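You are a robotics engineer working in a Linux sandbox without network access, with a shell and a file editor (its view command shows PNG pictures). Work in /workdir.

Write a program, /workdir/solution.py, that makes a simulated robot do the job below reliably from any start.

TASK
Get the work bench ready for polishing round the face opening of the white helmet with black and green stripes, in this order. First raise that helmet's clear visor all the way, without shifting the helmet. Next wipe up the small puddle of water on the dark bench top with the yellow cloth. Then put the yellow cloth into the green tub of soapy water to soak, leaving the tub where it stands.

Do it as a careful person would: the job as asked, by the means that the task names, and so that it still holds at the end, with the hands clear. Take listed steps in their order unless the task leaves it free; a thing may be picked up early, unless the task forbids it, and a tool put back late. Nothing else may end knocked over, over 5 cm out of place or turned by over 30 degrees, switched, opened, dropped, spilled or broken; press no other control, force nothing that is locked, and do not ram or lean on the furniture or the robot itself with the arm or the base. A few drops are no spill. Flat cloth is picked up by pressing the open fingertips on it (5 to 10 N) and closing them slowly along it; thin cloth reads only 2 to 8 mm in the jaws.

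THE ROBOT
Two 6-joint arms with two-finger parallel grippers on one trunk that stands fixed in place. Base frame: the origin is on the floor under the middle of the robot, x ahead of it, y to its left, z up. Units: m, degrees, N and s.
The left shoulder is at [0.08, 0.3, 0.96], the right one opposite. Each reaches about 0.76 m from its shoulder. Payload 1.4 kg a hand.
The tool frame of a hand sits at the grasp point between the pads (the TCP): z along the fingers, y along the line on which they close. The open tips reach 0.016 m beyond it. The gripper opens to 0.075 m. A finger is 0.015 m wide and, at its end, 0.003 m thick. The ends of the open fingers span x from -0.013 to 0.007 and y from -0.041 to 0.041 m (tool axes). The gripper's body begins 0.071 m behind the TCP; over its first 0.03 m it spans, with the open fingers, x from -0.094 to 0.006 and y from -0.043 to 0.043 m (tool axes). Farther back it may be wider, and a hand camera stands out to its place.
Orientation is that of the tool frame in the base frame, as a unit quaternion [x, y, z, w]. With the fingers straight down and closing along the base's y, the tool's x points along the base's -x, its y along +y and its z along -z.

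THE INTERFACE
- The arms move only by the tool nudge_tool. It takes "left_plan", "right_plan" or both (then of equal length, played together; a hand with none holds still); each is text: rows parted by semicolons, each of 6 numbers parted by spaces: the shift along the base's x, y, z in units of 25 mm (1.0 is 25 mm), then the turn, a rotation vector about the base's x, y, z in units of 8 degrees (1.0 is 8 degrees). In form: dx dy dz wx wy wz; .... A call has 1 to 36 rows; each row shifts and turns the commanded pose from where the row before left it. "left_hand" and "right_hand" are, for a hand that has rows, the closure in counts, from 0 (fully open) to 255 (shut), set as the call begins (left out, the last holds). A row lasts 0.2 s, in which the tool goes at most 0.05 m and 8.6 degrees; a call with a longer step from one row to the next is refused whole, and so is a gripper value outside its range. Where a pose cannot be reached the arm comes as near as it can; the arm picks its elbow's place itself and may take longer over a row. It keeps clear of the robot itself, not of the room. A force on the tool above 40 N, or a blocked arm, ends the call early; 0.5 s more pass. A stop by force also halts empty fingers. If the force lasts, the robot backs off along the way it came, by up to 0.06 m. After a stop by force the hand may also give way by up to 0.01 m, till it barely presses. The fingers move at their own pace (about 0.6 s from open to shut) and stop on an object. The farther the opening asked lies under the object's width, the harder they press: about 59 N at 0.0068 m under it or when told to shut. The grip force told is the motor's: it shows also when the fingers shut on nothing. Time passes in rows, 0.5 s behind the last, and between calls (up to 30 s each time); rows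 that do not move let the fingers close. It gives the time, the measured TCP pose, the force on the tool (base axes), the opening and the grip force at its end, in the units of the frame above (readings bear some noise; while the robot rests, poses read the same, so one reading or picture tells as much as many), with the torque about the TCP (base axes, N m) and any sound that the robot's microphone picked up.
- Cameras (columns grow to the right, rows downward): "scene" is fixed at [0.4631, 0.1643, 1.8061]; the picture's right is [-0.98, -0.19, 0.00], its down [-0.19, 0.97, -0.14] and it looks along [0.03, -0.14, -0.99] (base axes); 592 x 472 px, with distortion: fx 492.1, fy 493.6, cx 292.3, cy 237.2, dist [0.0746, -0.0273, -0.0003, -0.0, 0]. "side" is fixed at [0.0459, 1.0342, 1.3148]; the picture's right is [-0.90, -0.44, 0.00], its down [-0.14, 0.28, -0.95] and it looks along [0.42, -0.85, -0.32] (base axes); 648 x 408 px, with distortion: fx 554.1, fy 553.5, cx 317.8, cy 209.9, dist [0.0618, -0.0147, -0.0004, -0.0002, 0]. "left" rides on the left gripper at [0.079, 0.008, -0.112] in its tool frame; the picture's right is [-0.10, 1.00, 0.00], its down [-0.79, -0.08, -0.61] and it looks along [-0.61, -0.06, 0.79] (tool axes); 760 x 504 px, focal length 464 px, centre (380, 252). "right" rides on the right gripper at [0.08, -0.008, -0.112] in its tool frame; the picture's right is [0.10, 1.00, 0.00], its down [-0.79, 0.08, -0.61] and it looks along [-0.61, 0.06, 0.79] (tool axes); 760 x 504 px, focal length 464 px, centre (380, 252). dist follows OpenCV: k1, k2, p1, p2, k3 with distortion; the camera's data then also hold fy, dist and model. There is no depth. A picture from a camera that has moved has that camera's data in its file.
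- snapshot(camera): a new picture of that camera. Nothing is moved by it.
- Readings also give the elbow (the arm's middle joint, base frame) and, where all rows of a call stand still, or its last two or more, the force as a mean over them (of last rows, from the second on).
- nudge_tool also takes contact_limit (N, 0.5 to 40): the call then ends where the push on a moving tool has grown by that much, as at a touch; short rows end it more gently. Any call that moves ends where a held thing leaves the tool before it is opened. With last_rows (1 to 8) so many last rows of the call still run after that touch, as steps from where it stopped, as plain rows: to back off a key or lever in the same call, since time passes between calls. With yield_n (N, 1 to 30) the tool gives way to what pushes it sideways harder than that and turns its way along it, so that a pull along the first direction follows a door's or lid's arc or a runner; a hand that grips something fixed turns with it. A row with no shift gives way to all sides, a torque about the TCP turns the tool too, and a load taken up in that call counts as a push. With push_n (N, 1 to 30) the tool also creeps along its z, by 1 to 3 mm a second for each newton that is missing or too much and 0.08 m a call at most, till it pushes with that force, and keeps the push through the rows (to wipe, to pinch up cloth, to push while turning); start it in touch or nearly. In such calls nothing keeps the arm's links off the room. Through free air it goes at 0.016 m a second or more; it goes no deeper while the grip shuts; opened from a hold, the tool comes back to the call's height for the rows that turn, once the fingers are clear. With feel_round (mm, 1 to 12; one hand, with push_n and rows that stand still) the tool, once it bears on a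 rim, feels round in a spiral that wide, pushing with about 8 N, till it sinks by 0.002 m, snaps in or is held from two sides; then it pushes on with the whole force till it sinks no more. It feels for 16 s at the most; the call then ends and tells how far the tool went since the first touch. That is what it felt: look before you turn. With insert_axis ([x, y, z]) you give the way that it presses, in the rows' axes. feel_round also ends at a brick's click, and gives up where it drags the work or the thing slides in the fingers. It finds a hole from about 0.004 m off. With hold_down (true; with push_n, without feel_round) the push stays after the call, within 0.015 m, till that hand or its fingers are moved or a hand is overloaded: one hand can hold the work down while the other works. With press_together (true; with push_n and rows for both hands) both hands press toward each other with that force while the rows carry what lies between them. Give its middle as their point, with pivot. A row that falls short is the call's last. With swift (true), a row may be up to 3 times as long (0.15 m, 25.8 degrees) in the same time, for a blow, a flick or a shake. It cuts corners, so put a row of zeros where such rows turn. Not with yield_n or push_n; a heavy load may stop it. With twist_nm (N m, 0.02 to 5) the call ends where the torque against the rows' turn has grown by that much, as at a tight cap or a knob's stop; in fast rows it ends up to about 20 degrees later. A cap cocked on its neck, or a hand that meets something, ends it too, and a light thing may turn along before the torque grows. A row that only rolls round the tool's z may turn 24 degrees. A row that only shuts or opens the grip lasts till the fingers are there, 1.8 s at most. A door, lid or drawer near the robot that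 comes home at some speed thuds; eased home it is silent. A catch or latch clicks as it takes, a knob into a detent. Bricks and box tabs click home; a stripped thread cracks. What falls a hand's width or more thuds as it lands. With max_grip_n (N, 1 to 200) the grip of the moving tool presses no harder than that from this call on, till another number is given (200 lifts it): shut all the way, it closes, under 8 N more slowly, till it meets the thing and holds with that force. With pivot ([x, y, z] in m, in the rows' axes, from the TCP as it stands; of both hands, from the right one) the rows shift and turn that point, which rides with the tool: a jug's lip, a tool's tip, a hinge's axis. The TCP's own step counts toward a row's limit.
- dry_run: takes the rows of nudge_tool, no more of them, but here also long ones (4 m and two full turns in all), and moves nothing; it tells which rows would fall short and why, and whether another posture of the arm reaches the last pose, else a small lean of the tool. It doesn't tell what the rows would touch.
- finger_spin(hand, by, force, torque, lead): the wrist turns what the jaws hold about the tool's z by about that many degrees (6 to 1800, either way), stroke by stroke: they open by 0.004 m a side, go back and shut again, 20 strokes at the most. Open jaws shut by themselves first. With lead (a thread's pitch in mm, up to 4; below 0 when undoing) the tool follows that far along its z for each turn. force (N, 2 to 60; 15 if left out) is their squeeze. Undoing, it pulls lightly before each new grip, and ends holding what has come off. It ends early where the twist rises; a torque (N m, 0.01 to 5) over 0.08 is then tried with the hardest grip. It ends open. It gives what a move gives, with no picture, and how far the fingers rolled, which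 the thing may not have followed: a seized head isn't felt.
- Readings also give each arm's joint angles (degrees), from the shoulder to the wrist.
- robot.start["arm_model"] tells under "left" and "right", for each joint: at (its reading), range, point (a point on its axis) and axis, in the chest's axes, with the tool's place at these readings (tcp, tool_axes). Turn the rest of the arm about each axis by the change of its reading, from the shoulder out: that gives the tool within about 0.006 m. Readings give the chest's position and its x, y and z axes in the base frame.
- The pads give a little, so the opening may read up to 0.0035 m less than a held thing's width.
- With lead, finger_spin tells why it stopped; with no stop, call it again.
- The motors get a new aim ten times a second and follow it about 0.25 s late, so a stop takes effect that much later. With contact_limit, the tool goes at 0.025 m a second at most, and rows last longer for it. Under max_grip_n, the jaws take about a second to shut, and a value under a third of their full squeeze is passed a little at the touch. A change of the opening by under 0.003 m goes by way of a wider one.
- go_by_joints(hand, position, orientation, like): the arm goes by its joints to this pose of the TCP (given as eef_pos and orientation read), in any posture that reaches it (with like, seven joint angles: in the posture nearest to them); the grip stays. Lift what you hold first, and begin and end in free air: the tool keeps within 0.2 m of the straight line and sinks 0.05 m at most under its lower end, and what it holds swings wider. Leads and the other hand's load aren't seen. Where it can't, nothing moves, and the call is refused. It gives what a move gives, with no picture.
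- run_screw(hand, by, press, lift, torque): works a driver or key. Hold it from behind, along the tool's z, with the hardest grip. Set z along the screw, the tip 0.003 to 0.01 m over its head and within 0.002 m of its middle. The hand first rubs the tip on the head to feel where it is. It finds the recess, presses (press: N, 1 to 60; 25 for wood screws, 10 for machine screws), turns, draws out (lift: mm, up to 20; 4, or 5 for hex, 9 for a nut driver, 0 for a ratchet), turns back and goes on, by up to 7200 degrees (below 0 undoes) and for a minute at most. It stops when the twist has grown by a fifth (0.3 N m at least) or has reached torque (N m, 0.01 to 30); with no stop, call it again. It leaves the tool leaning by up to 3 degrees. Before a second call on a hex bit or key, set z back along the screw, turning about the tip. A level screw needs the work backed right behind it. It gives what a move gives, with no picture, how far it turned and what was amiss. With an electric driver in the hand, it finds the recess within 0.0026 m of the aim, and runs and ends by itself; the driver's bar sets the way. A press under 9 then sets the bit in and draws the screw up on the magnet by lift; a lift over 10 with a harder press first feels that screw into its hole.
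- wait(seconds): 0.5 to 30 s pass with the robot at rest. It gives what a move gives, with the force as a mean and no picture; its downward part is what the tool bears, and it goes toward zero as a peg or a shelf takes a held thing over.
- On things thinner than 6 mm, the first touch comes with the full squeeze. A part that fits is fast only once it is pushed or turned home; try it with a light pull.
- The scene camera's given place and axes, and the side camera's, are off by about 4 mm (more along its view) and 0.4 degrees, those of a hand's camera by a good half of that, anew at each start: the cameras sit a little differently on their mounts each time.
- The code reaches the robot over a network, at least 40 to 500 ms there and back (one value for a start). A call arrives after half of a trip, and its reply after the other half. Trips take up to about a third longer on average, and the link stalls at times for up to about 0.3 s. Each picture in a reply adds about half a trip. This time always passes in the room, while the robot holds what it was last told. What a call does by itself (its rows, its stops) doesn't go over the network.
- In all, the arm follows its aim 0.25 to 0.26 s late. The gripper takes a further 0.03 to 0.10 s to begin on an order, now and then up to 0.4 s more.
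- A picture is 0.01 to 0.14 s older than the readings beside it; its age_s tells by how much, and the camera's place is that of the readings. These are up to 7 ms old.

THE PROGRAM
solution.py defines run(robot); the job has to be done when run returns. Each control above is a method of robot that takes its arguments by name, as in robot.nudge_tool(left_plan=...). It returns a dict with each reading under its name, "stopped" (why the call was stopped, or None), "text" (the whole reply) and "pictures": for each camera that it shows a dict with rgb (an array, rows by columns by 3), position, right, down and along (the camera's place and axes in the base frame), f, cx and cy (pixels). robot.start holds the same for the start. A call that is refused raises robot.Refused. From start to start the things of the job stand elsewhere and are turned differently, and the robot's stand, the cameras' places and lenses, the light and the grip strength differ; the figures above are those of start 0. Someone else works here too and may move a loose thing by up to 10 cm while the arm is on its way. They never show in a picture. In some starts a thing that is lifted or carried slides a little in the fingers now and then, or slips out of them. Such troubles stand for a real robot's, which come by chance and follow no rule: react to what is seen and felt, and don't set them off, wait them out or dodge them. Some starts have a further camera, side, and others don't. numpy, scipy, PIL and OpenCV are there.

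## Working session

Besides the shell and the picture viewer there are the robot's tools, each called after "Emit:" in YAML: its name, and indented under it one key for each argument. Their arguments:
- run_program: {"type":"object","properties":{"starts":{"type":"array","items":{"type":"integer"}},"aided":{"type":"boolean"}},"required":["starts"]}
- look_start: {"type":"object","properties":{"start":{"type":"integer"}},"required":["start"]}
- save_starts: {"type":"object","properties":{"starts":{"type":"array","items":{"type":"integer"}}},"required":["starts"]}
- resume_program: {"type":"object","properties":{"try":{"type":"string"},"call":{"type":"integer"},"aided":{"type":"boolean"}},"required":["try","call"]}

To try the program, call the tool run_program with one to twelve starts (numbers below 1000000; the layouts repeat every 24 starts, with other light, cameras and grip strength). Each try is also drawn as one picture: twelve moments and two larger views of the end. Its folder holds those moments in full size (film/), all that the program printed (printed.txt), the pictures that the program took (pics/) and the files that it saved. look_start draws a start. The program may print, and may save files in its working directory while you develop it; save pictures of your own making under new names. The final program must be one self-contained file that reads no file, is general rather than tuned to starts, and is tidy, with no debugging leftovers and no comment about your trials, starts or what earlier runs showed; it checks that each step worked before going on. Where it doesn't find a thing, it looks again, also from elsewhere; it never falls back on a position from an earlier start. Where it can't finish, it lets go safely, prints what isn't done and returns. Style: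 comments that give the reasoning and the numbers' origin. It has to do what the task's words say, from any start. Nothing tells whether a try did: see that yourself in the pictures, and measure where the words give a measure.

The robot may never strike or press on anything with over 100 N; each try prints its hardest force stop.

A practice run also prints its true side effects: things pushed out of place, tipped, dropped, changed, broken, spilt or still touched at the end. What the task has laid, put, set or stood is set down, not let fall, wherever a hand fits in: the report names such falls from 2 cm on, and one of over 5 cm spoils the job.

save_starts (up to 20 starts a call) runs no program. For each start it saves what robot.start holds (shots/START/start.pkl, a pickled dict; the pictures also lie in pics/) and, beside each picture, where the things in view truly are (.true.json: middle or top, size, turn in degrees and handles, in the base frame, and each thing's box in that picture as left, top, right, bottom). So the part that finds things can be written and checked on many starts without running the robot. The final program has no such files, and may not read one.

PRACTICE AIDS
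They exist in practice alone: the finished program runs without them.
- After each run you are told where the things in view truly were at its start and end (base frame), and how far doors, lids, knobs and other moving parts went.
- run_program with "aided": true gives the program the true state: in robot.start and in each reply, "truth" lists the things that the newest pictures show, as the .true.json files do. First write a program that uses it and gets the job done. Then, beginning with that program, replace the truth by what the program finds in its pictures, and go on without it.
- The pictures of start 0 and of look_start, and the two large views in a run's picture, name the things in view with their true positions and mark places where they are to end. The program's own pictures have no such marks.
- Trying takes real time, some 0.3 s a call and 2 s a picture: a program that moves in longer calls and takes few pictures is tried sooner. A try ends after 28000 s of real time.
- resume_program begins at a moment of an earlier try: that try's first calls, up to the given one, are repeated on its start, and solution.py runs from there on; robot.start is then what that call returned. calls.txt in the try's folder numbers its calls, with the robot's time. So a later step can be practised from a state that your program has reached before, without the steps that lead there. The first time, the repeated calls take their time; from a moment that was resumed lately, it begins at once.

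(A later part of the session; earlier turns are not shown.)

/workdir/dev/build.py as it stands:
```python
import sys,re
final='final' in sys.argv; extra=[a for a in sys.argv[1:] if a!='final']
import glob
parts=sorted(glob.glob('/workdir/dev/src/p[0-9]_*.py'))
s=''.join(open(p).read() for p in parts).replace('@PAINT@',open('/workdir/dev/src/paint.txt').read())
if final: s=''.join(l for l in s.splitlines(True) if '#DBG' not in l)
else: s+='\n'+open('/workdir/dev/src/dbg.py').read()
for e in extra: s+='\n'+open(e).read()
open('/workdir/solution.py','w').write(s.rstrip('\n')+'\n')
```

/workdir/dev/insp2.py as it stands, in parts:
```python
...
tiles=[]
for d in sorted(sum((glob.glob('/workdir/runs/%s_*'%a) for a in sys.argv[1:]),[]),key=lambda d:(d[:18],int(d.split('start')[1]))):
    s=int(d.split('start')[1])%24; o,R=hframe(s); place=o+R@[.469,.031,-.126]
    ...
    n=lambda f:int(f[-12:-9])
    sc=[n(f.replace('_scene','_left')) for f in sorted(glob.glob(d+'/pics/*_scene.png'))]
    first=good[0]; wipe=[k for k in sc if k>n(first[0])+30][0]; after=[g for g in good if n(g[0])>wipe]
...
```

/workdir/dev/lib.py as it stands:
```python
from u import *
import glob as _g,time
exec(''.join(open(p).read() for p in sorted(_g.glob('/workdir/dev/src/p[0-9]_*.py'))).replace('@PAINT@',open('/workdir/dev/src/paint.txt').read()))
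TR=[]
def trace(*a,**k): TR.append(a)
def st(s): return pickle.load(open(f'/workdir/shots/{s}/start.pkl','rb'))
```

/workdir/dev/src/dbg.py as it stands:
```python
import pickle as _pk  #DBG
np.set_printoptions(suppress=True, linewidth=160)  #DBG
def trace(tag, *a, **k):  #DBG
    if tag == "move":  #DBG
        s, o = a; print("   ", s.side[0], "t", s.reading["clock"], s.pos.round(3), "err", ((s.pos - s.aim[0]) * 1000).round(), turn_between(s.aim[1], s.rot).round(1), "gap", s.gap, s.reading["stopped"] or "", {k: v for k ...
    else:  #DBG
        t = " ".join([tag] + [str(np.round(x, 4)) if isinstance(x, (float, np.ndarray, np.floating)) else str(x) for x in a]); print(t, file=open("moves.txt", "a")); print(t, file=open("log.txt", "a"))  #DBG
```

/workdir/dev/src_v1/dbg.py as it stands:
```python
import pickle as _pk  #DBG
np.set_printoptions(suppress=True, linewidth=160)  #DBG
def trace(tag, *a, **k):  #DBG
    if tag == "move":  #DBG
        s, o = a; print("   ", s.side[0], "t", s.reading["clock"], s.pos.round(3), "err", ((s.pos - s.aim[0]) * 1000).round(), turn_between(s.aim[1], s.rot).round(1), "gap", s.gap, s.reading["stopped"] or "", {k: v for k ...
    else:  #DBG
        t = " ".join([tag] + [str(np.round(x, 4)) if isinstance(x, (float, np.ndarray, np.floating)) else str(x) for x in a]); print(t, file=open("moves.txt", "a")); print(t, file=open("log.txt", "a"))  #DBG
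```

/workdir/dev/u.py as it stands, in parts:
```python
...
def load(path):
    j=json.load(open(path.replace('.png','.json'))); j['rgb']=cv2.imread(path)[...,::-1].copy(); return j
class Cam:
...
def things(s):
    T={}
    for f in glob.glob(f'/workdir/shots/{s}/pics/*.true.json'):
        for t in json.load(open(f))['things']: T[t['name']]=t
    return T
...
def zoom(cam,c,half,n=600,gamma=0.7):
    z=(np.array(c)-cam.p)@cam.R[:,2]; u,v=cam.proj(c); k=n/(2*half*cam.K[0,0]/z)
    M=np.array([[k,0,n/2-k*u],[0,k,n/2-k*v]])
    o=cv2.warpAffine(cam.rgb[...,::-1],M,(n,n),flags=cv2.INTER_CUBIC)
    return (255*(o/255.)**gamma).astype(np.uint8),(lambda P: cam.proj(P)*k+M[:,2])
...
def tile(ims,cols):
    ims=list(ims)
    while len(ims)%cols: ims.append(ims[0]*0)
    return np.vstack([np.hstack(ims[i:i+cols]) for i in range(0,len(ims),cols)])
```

Emit:
run_program:
  starts: [55,56,57,58,59,60,61,62,65,90]

```text
start 55: the program ran to its end; ended at 193 s after 99 calls; force stops 0; side effects: none; picture: runs/030_start55/film.png
truly, at the start (base frame, m): white helmet visor middle [0.744, 0.115, 0.887], turned to 19.8 degrees (shut 0.0, open 75.0); yellow polishing cloth middle [0.463, 0.243, 0.753]; green tub middle [0.363, -0.162, 0.814], turned 28.0 degrees; grey helmet visor middle [0.588, 0.493, 0.86], turned to -0.0 degrees (shut 0.0, open 75.0); paper cup middle [0.697, 0.299, 0.781], turned -68.0 degrees; chin strap ring middle [0.651, 0.445, 0.755], turned -90.0 degrees; orange applicator sponge middle [0.612, 0.058, 0.762]; grey helmet middle [0.588, 0.579, 0.879], turned 0.0 degrees; grey buffing cloth middle [0.667, -0.204, 0.759]; black and yellow helmet middle [0.428, -0.459, 0.483], turned 180.0 degrees
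truly, at the end (base frame, m): white helmet visor middle [0.799, 0.112, 0.971], turned to 75.0 degrees (shut 0.0, open 75.0); yellow polishing cloth middle [0.373, -0.173, 0.772]; green tub middle [0.363, -0.162, 0.814], turned 28.0 degrees; grey helmet visor middle [0.588, 0.493, 0.86], turned to -0.0 degrees (shut 0.0, open 75.0); grey helmet middle [0.588, 0.579, 0.879], turned 0.0 degrees; grey helmet left vent slider middle [0.642, 0.681, 0.957], slid to -0.0 (shut 0.0, open 0.009); chin strap ring middle [0.651, 0.445, 0.755], turned -90.0 degrees
truly, parts that move: white helmet visor turns from 0 (shut) to 75 (open) degrees: 19.8 at the start, 19.8 to 75 on the way, 75 at the end; grey helmet visor turns from 0 (shut) to 75 (open) degrees: -0 at the start, -0 to -0 on the way, -0 at the end; white helmet right vent slider slides from 0 (shut) to 9 (open) mm: -0 at the start, -0 to -0 on the way, -0 at the end; white helmet left vent slider slides from 0 (shut) to 9 (open) mm: -0 at the start, -0 to -0 on the way, -0 at the end; spray button slides from 0 (shut) to 5 (open) mm: -0 at the start, -0 to -0 on the way, -0 at the end; black and yellow helmet visor turns from 0 (shut) to 75 (open) degrees: -0 at the start, -0 to -0 on the way, -0 at the end; grey helmet left vent slider slides from 0 (shut) to 9 (open) mm: -0 at the start, -0 to -0 on the way, -0 at the end
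All done.

start 56: the program ran to its end; ended at 184 s after 99 calls; force stops 0; side effects: none; picture: runs/030_start56/film.png
truly, at the start (base frame, m): white helmet visor middle [0.744, 0.065, 0.887], turned to 19.8 degrees (shut 0.0, open 75.0); yellow polishing cloth middle [0.463, 0.193, 0.753]; green tub middle [0.388, -0.17, 0.814], turned -175.0 degrees; grey helmet visor middle [0.588, 0.443, 0.86], turned to -0.0 degrees (shut 0.0, open 75.0); chin strap ring middle [0.651, 0.395, 0.755], turned -90.0 degrees; grey helmet middle [0.588, 0.529, 0.879], turned 0.0 degrees; paper cup middle [0.697, 0.249, 0.781], turned -68.0 degrees; grey buffing cloth middle [0.667, -0.254, 0.759]; orange applicator sponge middle [0.612, 0.008, 0.762]; red helmet chin strap middle [0.779, 0.481, 0.761]
truly, at the end (base frame, m): white helmet visor middle [0.799, 0.062, 0.971], turned to 75.0 degrees (shut 0.0, open 75.0); yellow polishing cloth middle [0.405, -0.184, 0.773]; green tub middle [0.388, -0.17, 0.814], turned -175.0 degrees; grey helmet visor middle [0.588, 0.443, 0.86], turned to -0.0 degrees (shut 0.0, open 75.0); grey helmet middle [0.588, 0.529, 0.879], turned 0.0 degrees; chin strap ring middle [0.651, 0.395, 0.755], turned -90.0 degrees
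truly, parts that move: white helmet visor turns from 0 (shut) to 75 (open) degrees: 19.8 at the start, 19.8 to 75 on the way, 75 at the end; grey helmet visor turns from 0 (shut) to 75 (open) degrees: -0 at the start, -0 to -0 on the way, -0 at the end; white helmet right vent slider slides from 0 (shut) to 9 (open) mm: -0 at the start, -0 to -0 on the way, -0 at the end; white helmet left vent slider slides from 0 (shut) to 9 (open) mm: -0 at the start, -0 to -0 on the way, -0 at the end; spray button slides from 0 (shut) to 5 (open) mm: -0 at the start, -0 to -0 on the way, -0 at the end
All done.

start 57: the program ran to its end; ended at 189 s after 100 calls; force stops 0; side effects: none; picture: runs/030_start57/film.png
truly, at the start (base frame, m): white helmet visor middle [0.794, 0.165, 0.887], turned to 19.8 degrees (shut 0.0, open 75.0); yellow polishing cloth middle [0.513, 0.293, 0.753]; green tub middle [0.457, -0.13, 0.814], turned -179.0 degrees; grey helmet visor middle [0.638, 0.543, 0.86], turned to -0.0 degrees (shut 0.0, open 75.0); orange applicator sponge middle [0.662, 0.108, 0.762]; paper cup middle [0.747, 0.349, 0.781], turned -68.0 degrees; grey buffing cloth middle [0.717, -0.154, 0.759]; chin strap ring middle [0.701, 0.495, 0.755], turned -90.0 degrees; black and yellow helmet middle [0.478, -0.409, 0.483], turned 180.0 degrees; grey helmet middle [0.638, 0.629, 0.879], turned 0.0 degrees; matt black helmet middle [0.67, -0.627, 0.764], turned 0.0 degrees; black and yellow helmet visor middle [0.478, -0.315, 0.453], turned to -0.0 degrees (shut 0.0, open 75.0)
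truly, at the end (base frame, m): white helmet visor middle [0.85, 0.162, 0.971], turned to 75.0 degrees (shut 0.0, open 75.0); yellow polishing cloth middle [0.451, -0.134, 0.775]; green tub middle [0.457, -0.13, 0.814], turned -179.0 degrees; grey helmet visor middle [0.638, 0.543, 0.86], turned to -0.0 degrees (shut 0.0, open 75.0); grey helmet middle [0.638, 0.629, 0.879], turned 0.0 degrees
truly, parts that move: white helmet visor turns from 0 (shut) to 75 (open) degrees: 19.8 at the start, 19.8 to 75 on the way, 75 at the end; grey helmet visor turns from 0 (shut) to 75 (open) degrees: -0 at the start, -0 to -0 on the way, -0 at the end; black and yellow helmet visor turns from 0 (shut) to 75 (open) degrees: -0 at the start, -0 to -0 on the way, -0 at the end; white helmet right vent slider slides from 0 (shut) to 9 (open) mm: -0 at the start, -0 to -0 on the way, -0 at the end; white helmet left vent slider slides from 0 (shut) to 9 (open) mm: -0 at the start, -0 to -0 on the way, -0 at the end; spray button slides from 0 (shut) to 5 (open) mm: -0 at the start, -0 to -0 on the way, -0 at the end
All done.

start 58: the program ran to its end; ended at 191 s after 101 calls; force stops 0; side effects: none; picture: runs/030_start58/film.png
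truly, at the start (base frame, m): white helmet visor middle [0.744, 0.115, 0.887], turned to 19.8 degrees (shut 0.0, open 75.0); yellow polishing cloth middle [0.463, 0.243, 0.753]; green tub middle [0.422, -0.054, 0.814], turned -73.0 degrees; grey helmet visor middle [0.588, 0.493, 0.86], turned to -0.0 degrees (shut 0.0, open 75.0); grey buffing cloth middle [0.667, -0.204, 0.759]; paper cup middle [0.697, 0.299, 0.781], turned -68.0 degrees; chin strap ring middle [0.651, 0.445, 0.755], turned -90.0 degrees; orange applicator sponge middle [0.612, 0.058, 0.762]; grey helmet middle [0.588, 0.579, 0.879], turned 0.0 degrees; yellow glue pack middle [0.781, -0.192, 0.881], turned -88.0 degrees; grey helmet right vent slider middle [0.534, 0.681, 0.957], slid to -0.0 (shut 0.0, open 0.009); yellow oil bottle cap middle [0.809, -0.244, 0.883], turned -90.0 degrees; yellow oil bottle middle [0.809, -0.243, 0.821], turned -90.0 degrees; black and yellow helmet middle [0.428, -0.459, 0.483], turned 180.0 degrees; matt black helmet middle [0.62, -0.677, 0.764], turned 0.0 degrees; black and yellow helmet visor middle [0.428, -0.365, 0.453], turned to -0.0 degrees (shut 0.0, open 75.0)
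truly, at the end (base frame, m): white helmet visor middle [0.799, 0.112, 0.971], turned to 74.7 degrees (shut 0.0, open 75.0); yellow polishing cloth middle [0.436, -0.053, 0.776]; green tub middle [0.422, -0.054, 0.814], turned -73.0 degrees; grey helmet visor middle [0.588, 0.493, 0.86], turned to -0.0 degrees (shut 0.0, open 75.0); grey helmet right vent slider middle [0.534, 0.681, 0.957], slid to -0.0 (shut 0.0, open 0.009); grey helmet middle [0.588, 0.579, 0.879], turned 0.0 degrees; chin strap ring middle [0.651, 0.445, 0.755], turned -90.0 degrees; grey helmet left vent slider middle [0.642, 0.681, 0.957], slid to -0.0 (shut 0.0, open 0.009)
truly, parts that move: white helmet visor turns from 0 (shut) to 75 (open) degrees: 19.8 at the start, 19.8 to 74.7 on the way, 74.7 at the end; grey helmet visor turns from 0 (shut) to 75 (open) degrees: -0 at the start, -0 to -0 on the way, -0 at the end; grey helmet right vent slider slides from 0 (shut) to 9 (open) mm: -0 at the start, -0 to -0 on the way, -0 at the end; black and yellow helmet visor turns from 0 (shut) to 75 (open) degrees: -0 at the start, -0 to -0 on the way, -0 at the end; white helmet right vent slider slides from 0 (shut) to 9 (open) mm: -0 at the start, -0 to -0 on the way, 0 at the end; white helmet left vent slider slides from 0 (shut) to 9 (open) mm: -0 at the start, -0 to -0 on the way, -0 at the end; spray button slides from 0 (shut) to 5 (open) mm: -0 at the start, -0 to -0 on the way, -0 at the end; grey helmet left vent slider slides from 0 (shut) to 9 (open) mm: -0 at the start, -0 to -0 on the way, -0 at the end
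All done.

start 59: the program ran to its end; ended at 188 s after 98 calls; force stops 0; side effects: none; picture: runs/030_start59/film.png
truly, at the start (base frame, m): white helmet visor middle [0.794, 0.165, 0.887], turned to 19.8 degrees (shut 0.0, open 75.0); yellow polishing cloth middle [0.513, 0.293, 0.753]; green tub middle [0.423, -0.157, 0.814], turned 127.0 degrees; grey helmet visor middle [0.638, 0.543, 0.86], turned to -0.0 degrees (shut 0.0, open 75.0); orange applicator sponge middle [0.662, 0.108, 0.762]; paper cup middle [0.747, 0.349, 0.781], turned -68.0 degrees; grey buffing cloth middle [0.717, -0.154, 0.759]; black and yellow helmet middle [0.478, -0.409, 0.483], turned 180.0 degrees; matt black helmet middle [0.67, -0.627, 0.764], turned 0.0 degrees; black and yellow helmet visor middle [0.478, -0.315, 0.453], turned to -0.0 degrees (shut 0.0, open 75.0)
truly, at the end (base frame, m): white helmet visor middle [0.85, 0.162, 0.971], turned to 74.9 degrees (shut 0.0, open 75.0); yellow polishing cloth middle [0.428, -0.172, 0.781]; green tub middle [0.423, -0.157, 0.814], turned 127.0 degrees
truly, parts that move: white helmet visor turns from 0 (shut) to 75 (open) degrees: 19.8 at the start, 19.8 to 74.9 on the way, 74.9 at the end; grey helmet visor turns from 0 (shut) to 75 (open) degrees: -0 at the start, -0 to -0 on the way, -0 at the end; black and yellow helmet visor turns from 0 (shut) to 75 (open) degrees: -0 at the start, -0 to -0 on the way, -0 at the end; white helmet right vent slider slides from 0 (shut) to 9 (open) mm: -0 at the start, -0 to -0 on the way, 0 at the end; white helmet left vent slider slides from 0 (shut) to 9 (open) mm: -0 at the start, -0 to -0 on the way, 0 at the end; spray button slides from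 0 (shut) to 5 (open) mm: -0 at the start, -0 to -0 on the way, -0 at the end
All done.

start 60: the program ran to its end; ended at 192 s after 98 calls; force stops 0; side effects: none; picture: runs/030_start60/film.png
truly, at the start (base frame, m): white helmet visor middle [0.794, 0.065, 0.887], turned to 19.8 degrees (shut 0.0, open 75.0); yellow polishing cloth middle [0.513, 0.193, 0.753]; green tub middle [0.468, -0.183, 0.814], turned -146.0 degrees; grey helmet visor middle [0.638, 0.443, 0.86], turned to -0.0 degrees (shut 0.0, open 75.0); grey helmet middle [0.638, 0.529, 0.879], turned 0.0 degrees; grey buffing cloth middle [0.717, -0.254, 0.759]; chin strap ring middle [0.701, 0.395, 0.755], turned -90.0 degrees; paper cup middle [0.747, 0.249, 0.781], turned -68.0 degrees; tissue scrap middle [0.774, 0.292, 0.754]; orange applicator sponge middle [0.662, 0.008, 0.762]; yellow glue pack middle [0.831, -0.242, 0.881], turned -88.0 degrees
truly, at the end (base frame, m): white helmet visor middle [0.849, 0.062, 0.971], turned to 75.0 degrees (shut 0.0, open 75.0); yellow polishing cloth middle [0.485, -0.18, 0.774]; green tub middle [0.468, -0.183, 0.814], turned -146.0 degrees; grey helmet visor middle [0.638, 0.443, 0.86], turned to -0.0 degrees (shut 0.0, open 75.0); grey helmet middle [0.638, 0.529, 0.879], turned 0.0 degrees
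truly, parts that move: white helmet visor turns from 0 (shut) to 75 (open) degrees: 19.8 at the start, 19.8 to 75 on the way, 75 at the end; grey helmet visor turns from 0 (shut) to 75 (open) degrees: -0 at the start, -0 to -0 on the way, -0 at the end; white helmet right vent slider slides from 0 (shut) to 9 (open) mm: -0 at the start, -0 to -0 on the way, -0 at the end; white helmet left vent slider slides from 0 (shut) to 9 (open) mm: -0 at the start, -0 to -0 on the way, -0 at the end; spray button slides from 0 (shut) to 5 (open) mm: -0 at the start, -0 to -0 on the way, -0 at the end
All done.

start 61: the program ran to its end; ended at 207 s after 98 calls; force stops 0; side effects: none; picture: runs/030_start61/film.png
truly, at the start (base frame, m): white helmet visor middle [0.551, 0.642, 0.887], turned to 19.8 degrees (shut 0.0, open 75.0); yellow polishing cloth middle [0.262, 0.535, 0.753]; green tub middle [0.443, 0.054, 0.814], turned 125.0 degrees; grey helmet visor middle [0.173, 0.8, 0.86], turned to -0.0 degrees (shut 0.0, open 75.0); chin strap ring middle [0.252, 0.811, 0.755], turned -45.0 degrees; paper cup middle [0.388, 0.74, 0.781], turned -23.0 degrees; grey helmet middle [0.113, 0.86, 0.879], turned 45.0 degrees; orange applicator sponge middle [0.498, 0.509, 0.762]; red helmet chin strap middle [0.282, 0.962, 0.761]; grey work mat middle [0.578, 0.731, 0.751]
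truly, at the end (base frame, m): white helmet visor middle [0.592, 0.68, 0.971], turned to 75.0 degrees (shut 0.0, open 75.0); yellow polishing cloth middle [0.45, 0.054, 0.773]; green tub middle [0.443, 0.054, 0.814], turned 125.0 degrees; orange applicator sponge middle [0.498, 0.509, 0.762]; paper cup middle [0.388, 0.74, 0.781], turned -23.0 degrees; grey helmet visor middle [0.173, 0.8, 0.86], turned to -0.0 degrees (shut 0.0, open 75.0)
truly, parts that move: white helmet visor turns from 0 (shut) to 75 (open) degrees: 19.8 at the start, 19.8 to 75 on the way, 75 at the end; grey helmet visor turns from 0 (shut) to 75 (open) degrees: -0 at the start, -0 to -0 on the way, -0 at the end; spray button slides from 0 (shut) to 5 (open) mm: -0 at the start, -0 to -0 on the way, -0 at the end; white helmet left vent slider slides from 0 (shut) to 9 (open) mm: -0 at the start, -0 to -0 on the way, -0 at the end; white helmet right vent slider slides from 0 (shut) to 9 (open) mm: 0 at the start, 0 to 0 on the way, 0 at the end; black and yellow helmet visor turns from 0 (shut) to 75 (open) degrees: -0 at the start, -0 to -0 on the way, -0 at the end
All done.

start 62: the program ran to its end; ended at 181 s after 100 calls; force stops 0; side effects: none; picture: runs/030_start62/film.png
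truly, at the start (base frame, m): white helmet visor middle [0.794, 0.165, 0.887], turned to 19.8 degrees (shut 0.0, open 75.0); yellow polishing cloth middle [0.513, 0.293, 0.753]; green tub middle [0.484, -0.085, 0.814], turned -135.0 degrees; grey helmet visor middle [0.638, 0.543, 0.86], turned to -0.0 degrees (shut 0.0, open 75.0); orange applicator sponge middle [0.662, 0.108, 0.762]; paper cup middle [0.747, 0.349, 0.781], turned -68.0 degrees; grey buffing cloth middle [0.717, -0.154, 0.759]; chin strap ring middle [0.701, 0.495, 0.755], turned -90.0 degrees; black and yellow helmet middle [0.478, -0.409, 0.483], turned 180.0 degrees; grey helmet middle [0.638, 0.629, 0.879], turned 0.0 degrees; matt black helmet middle [0.67, -0.627, 0.764], turned 0.0 degrees; black and yellow helmet visor middle [0.478, -0.315, 0.453], turned to -0.0 degrees (shut 0.0, open 75.0)
truly, at the end (base frame, m): white helmet visor middle [0.849, 0.162, 0.971], turned to 74.7 degrees (shut 0.0, open 75.0); yellow polishing cloth middle [0.495, -0.093, 0.774]; green tub middle [0.484, -0.085, 0.814], turned -135.0 degrees; grey helmet visor middle [0.638, 0.543, 0.86], turned to -0.0 degrees (shut 0.0, open 75.0); grey helmet middle [0.638, 0.629, 0.879], turned 0.0 degrees
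truly, parts that move: white helmet visor turns from 0 (shut) to 75 (open) degrees: 19.8 at the start, 19.8 to 74.7 on the way, 74.7 at the end; grey helmet visor turns from 0 (shut) to 75 (open) degrees: -0 at the start, -0 to -0 on the way, -0 at the end; black and yellow helmet visor turns from 0 (shut) to 75 (open) degrees: -0 at the start, -0 to -0 on the way, -0 at the end; white helmet right vent slider slides from 0 (shut) to 9 (open) mm: -0 at the start, -0 to -0 on the way, -0 at the end; white helmet left vent slider slides from 0 (shut) to 9 (open) mm: -0 at the start, -0 to -0 on the way, -0 at the end; spray button slides from 0 (shut) to 5 (open) mm: -0 at the start, -0 to -0 on the way, -0 at the end
All done.

start 65: the program ran to its end; ended at 223 s after 104 calls; force stops 0; side effects: none; picture: runs/030_start65/film.png
truly, at the start (base frame, m): white helmet visor middle [0.794, 0.165, 0.887], turned to 19.8 degrees (shut 0.0, open 75.0); yellow polishing cloth middle [0.513, 0.293, 0.753]; green tub middle [0.41, -0.127, 0.814], turned 55.0 degrees; grey helmet visor middle [0.638, 0.543, 0.86], turned to -0.0 degrees (shut 0.0, open 75.0); orange applicator sponge middle [0.662, 0.108, 0.762]; paper cup middle [0.747, 0.349, 0.781], turned -68.0 degrees; grey buffing cloth middle [0.717, -0.154, 0.759]; chin strap ring middle [0.701, 0.495, 0.755], turned -90.0 degrees; black and yellow helmet middle [0.478, -0.409, 0.483], turned 180.0 degrees; grey helmet middle [0.638, 0.629, 0.879], turned 0.0 degrees; matt black helmet middle [0.67, -0.627, 0.764], turned 0.0 degrees; black and yellow helmet visor middle [0.478, -0.315, 0.453], turned to -0.0 degrees (shut 0.0, open 75.0)
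truly, at the end (base frame, m): white helmet visor middle [0.851, 0.162, 0.971], turned to 75.0 degrees (shut 0.0, open 75.0); yellow polishing cloth middle [0.429, -0.11, 0.775]; green tub middle [0.41, -0.127, 0.814], turned 55.0 degrees; grey helmet visor middle [0.638, 0.543, 0.86], turned to -0.0 degrees (shut 0.0, open 75.0); grey helmet middle [0.638, 0.629, 0.879], turned 0.0 degrees
truly, parts that move: white helmet visor turns from 0 (shut) to 75 (open) degrees: 19.8 at the start, 19.8 to 75 on the way, 75 at the end; grey helmet visor turns from 0 (shut) to 75 (open) degrees: -0 at the start, -0 to -0 on the way, -0 at the end; black and yellow helmet visor turns from 0 (shut) to 75 (open) degrees: -0 at the start, -0 to -0 on the way, -0 at the end; spray button slides from 0 (shut) to 5 (open) mm: -0 at the start, -0 to -0 on the way, -0 at the end; white helmet left vent slider slides from 0 (shut) to 9 (open) mm: -0 at the start, -0 to -0 on the way, -0 at the end; white helmet right vent slider slides from 0 (shut) to 9 (open) mm: 0 at the start, 0 to 0 on the way, 0 at the end
All done.

start 90: the program ran to its end; ended at 225 s after 104 calls; force stops 0; side effects: none; picture: runs/030_start90/film.png
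truly, at the start (base frame, m): white helmet visor middle [0.515, 0.678, 0.887], turned to 19.8 degrees (shut 0.0, open 75.0); yellow polishing cloth middle [0.227, 0.57, 0.753]; green tub middle [0.448, 0.25, 0.814], turned 82.0 degrees; grey helmet visor middle [0.138, 0.835, 0.86], turned to -0.0 degrees (shut 0.0, open 75.0); paper cup middle [0.353, 0.775, 0.781], turned -23.0 degrees; chin strap ring middle [0.217, 0.846, 0.755], turned -45.0 degrees; tissue scrap middle [0.341, 0.824, 0.754]; orange applicator sponge middle [0.462, 0.544, 0.762]; grey helmet middle [0.077, 0.896, 0.879], turned 45.0 degrees; grey work mat middle [0.543, 0.766, 0.751]; red helmet chin strap middle [0.247, 0.997, 0.761]; white helmet middle [0.596, 0.751, 0.881], turned -47.0 degrees
truly, at the end (base frame, m): white helmet visor middle [0.556, 0.715, 0.971], turned to 75.0 degrees (shut 0.0, open 75.0); yellow polishing cloth middle [0.458, 0.247, 0.774]; green tub middle [0.448, 0.25, 0.814], turned 82.0 degrees; orange applicator sponge middle [0.462, 0.544, 0.762]; paper cup middle [0.353, 0.775, 0.781], turned -23.0 degrees
truly, parts that move: white helmet visor turns from 0 (shut) to 75 (open) degrees: 19.8 at the start, 19.8 to 75 on the way, 75 at the end; grey helmet visor turns from 0 (shut) to 75 (open) degrees: -0 at the start, -0 to -0 on the way, -0 at the end; white helmet right vent slider slides from 0 (shut) to 9 (open) mm: -0 at the start, -0 to -0 on the way, -0 at the end; white helmet left vent slider slides from 0 (shut) to 9 (open) mm: -0 at the start, -0 to -0 on the way, -0 at the end; spray button slides from 0 (shut) to 5 (open) mm: -0 at the start, -0 to -0 on the way, -0 at the end; black and yellow helmet visor turns from 0 (shut) to 75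 (open) degrees: -0 at the start, -0 to -0 on the way, -0 at the end
All done.
```

```bash
cd /workdir/dev; python insp2.py 030 >/dev/null; cat > tubs.py <<'EOF'
import sys,glob,cv2,numpy as np
from lib import *
tiles=[]
for d in sorted(sum((glob.glob('/workdir/runs/%s_*'%a) for a in sys.argv[1:]),[]),key=lambda d:(d[:18],int(d.split('start')[1]))):
    s=int(d.split('start')[1])%24; c=np.array(things(s)['green tub']['centre'])
    im,_=zoom(Cam(load(sorted(glob.glob(d+'/pics/*_scene.png'))[-1])),c+[0,0,.03],0.14,200,0.9); cv2.putText(im,d.split('/')[-1][4:],(2,12),0,0.42,(0,0,255),1); tiles.append(im)
z=cv2.imread('z.png'); t=tile(tiles,8); cv2.imwrite('z.png',np.vstack([z[:,:1600],t]))
EOF
python tubs.py 030
```

```text
(no output)
```

View /workdir/dev/z.png

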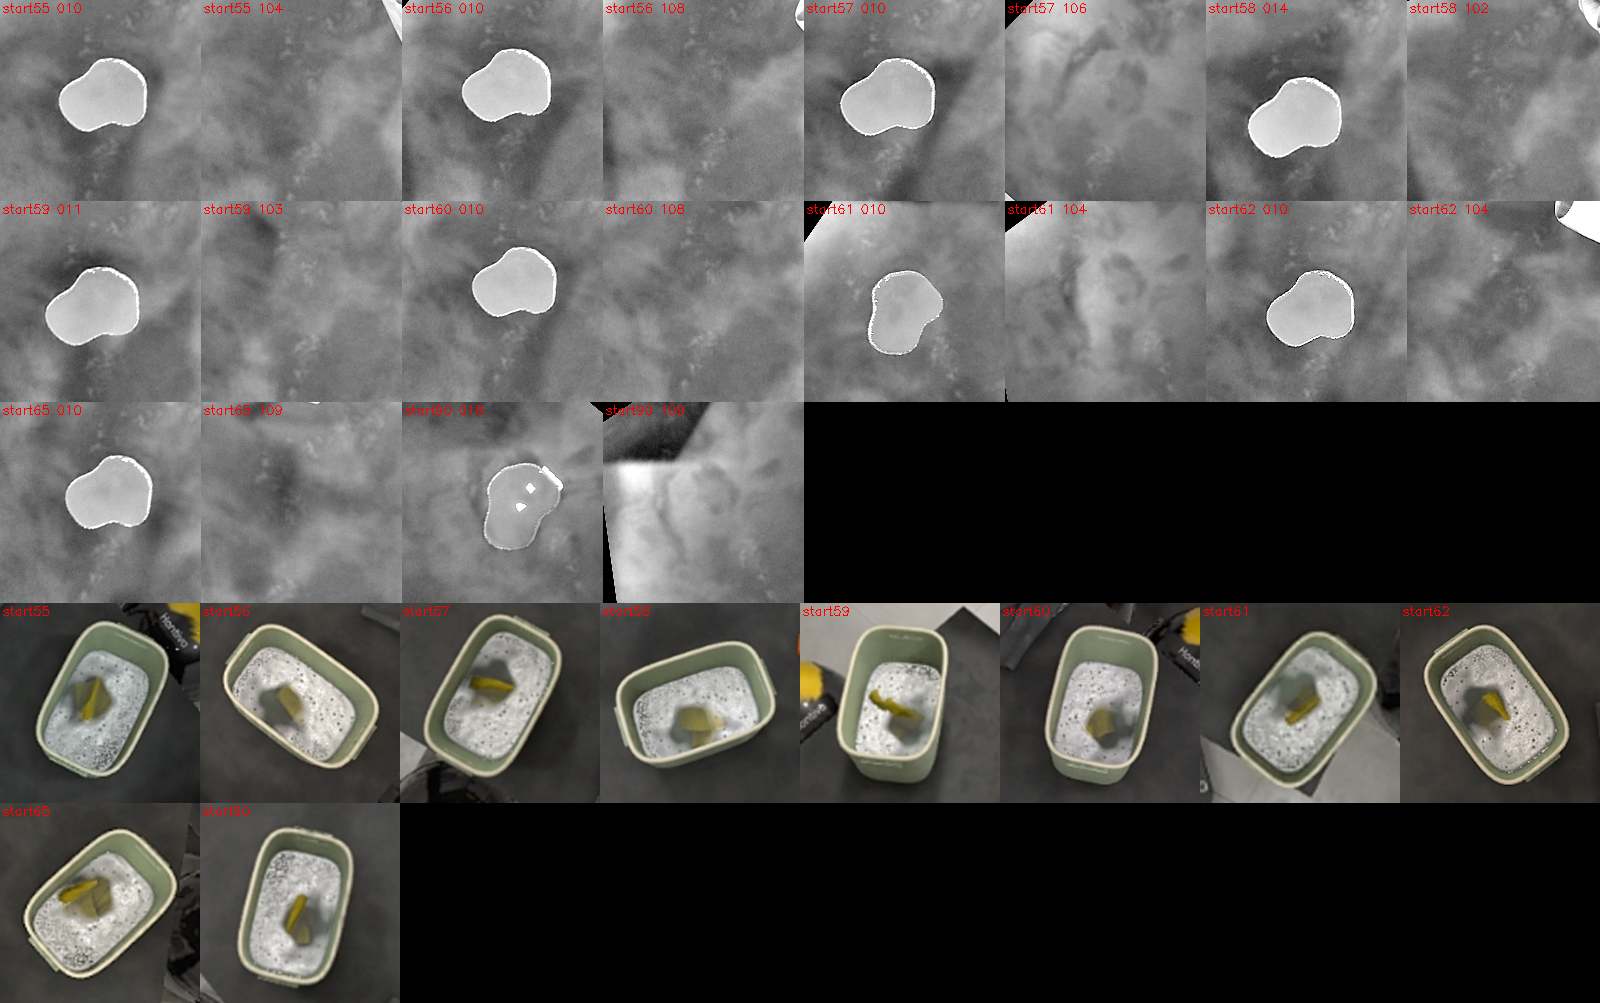

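```bash
cd /workdir/dev; echo >> src/p4_job.py; python build.py final; cd ..; grep -n -B3 -- "# -------" solution.py | grep -v "^--" | awk -F'[-:]' '{print}' | cut -c1-70 | head -60; python -c "import runpy; runpy.run_path('solution.py')"; cp solution.py dev/solution_final.py; md5sum solution.py; python -c "
print([b*24+k for b,k in zip((31,407,1290,5111,8022,12345,20011,27182,33333,40001),(0,1,2,3,5,6,15,19,20,21))])"
```

```text
65-    return np.stack(np.meshgrid(*axes, indexing="ij"), -1).reshape(
66-
67-
68:# -----------------------------------------------------------------
211-            raise Unfinished(f"the {self.side} arm does not get to
212-
213-
214:# ----------------------------------------------------------------
287-        return self.lens[0, 0] / max(length(point - self.origin), 
288-
289-
290:# ----------------------------------------------------------------
525-    return angles[np.argmax(scores)] if max(scores) > np.min(score
526-
527-
528:# ----------------------------------------------------------------
664-    return max(found, key=lambda patch: patch[0])[1:] if found els
665-
666-
667:# ----------------------------------------------------------------
677-        self.helmet = self.visor = self.tub = self.cloth = self.wa
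678-        self.to_do = ["raising the visor", "wiping up the puddle",
679-
680:    # ------------------------------------------------------------
703-                return found
704-        raise Unfinished(f"{name} is not to be seen")
705-
706:    # ------------------------------------------------------------
814-        self.cloth = self.search(find_cloth, "the yellow cloth")
815-        self.water = self.search(self.find_puddle, "the puddle")
816-
817:    # ------------------------------------------------------------
938-                return
939-        raise Unfinished("the visor does not go all the way up")
940-
941:    # ------------------------------------------------------------
1011-                return
1012-        raise Unfinished("the cloth does not stay in the fingers"
1013-
1014:    # -----------------------------------------------------------
1086-        if patch[1] > 0.005:  # a speck that outlasts all this is
1087-            raise Unfinished("some water stays on the bench")
1088-
1089:    # -----------------------------------------------------------
1159-                    return cloth
1160-        return None
1161-
1162:    # -----------------------------------------------------------
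c1db7a79f610a708541b524c5e92298e  solution.py
[744, 9769, 30962, 122667, 192533, 296286, 480279, 652387, 800012, 960045]
```

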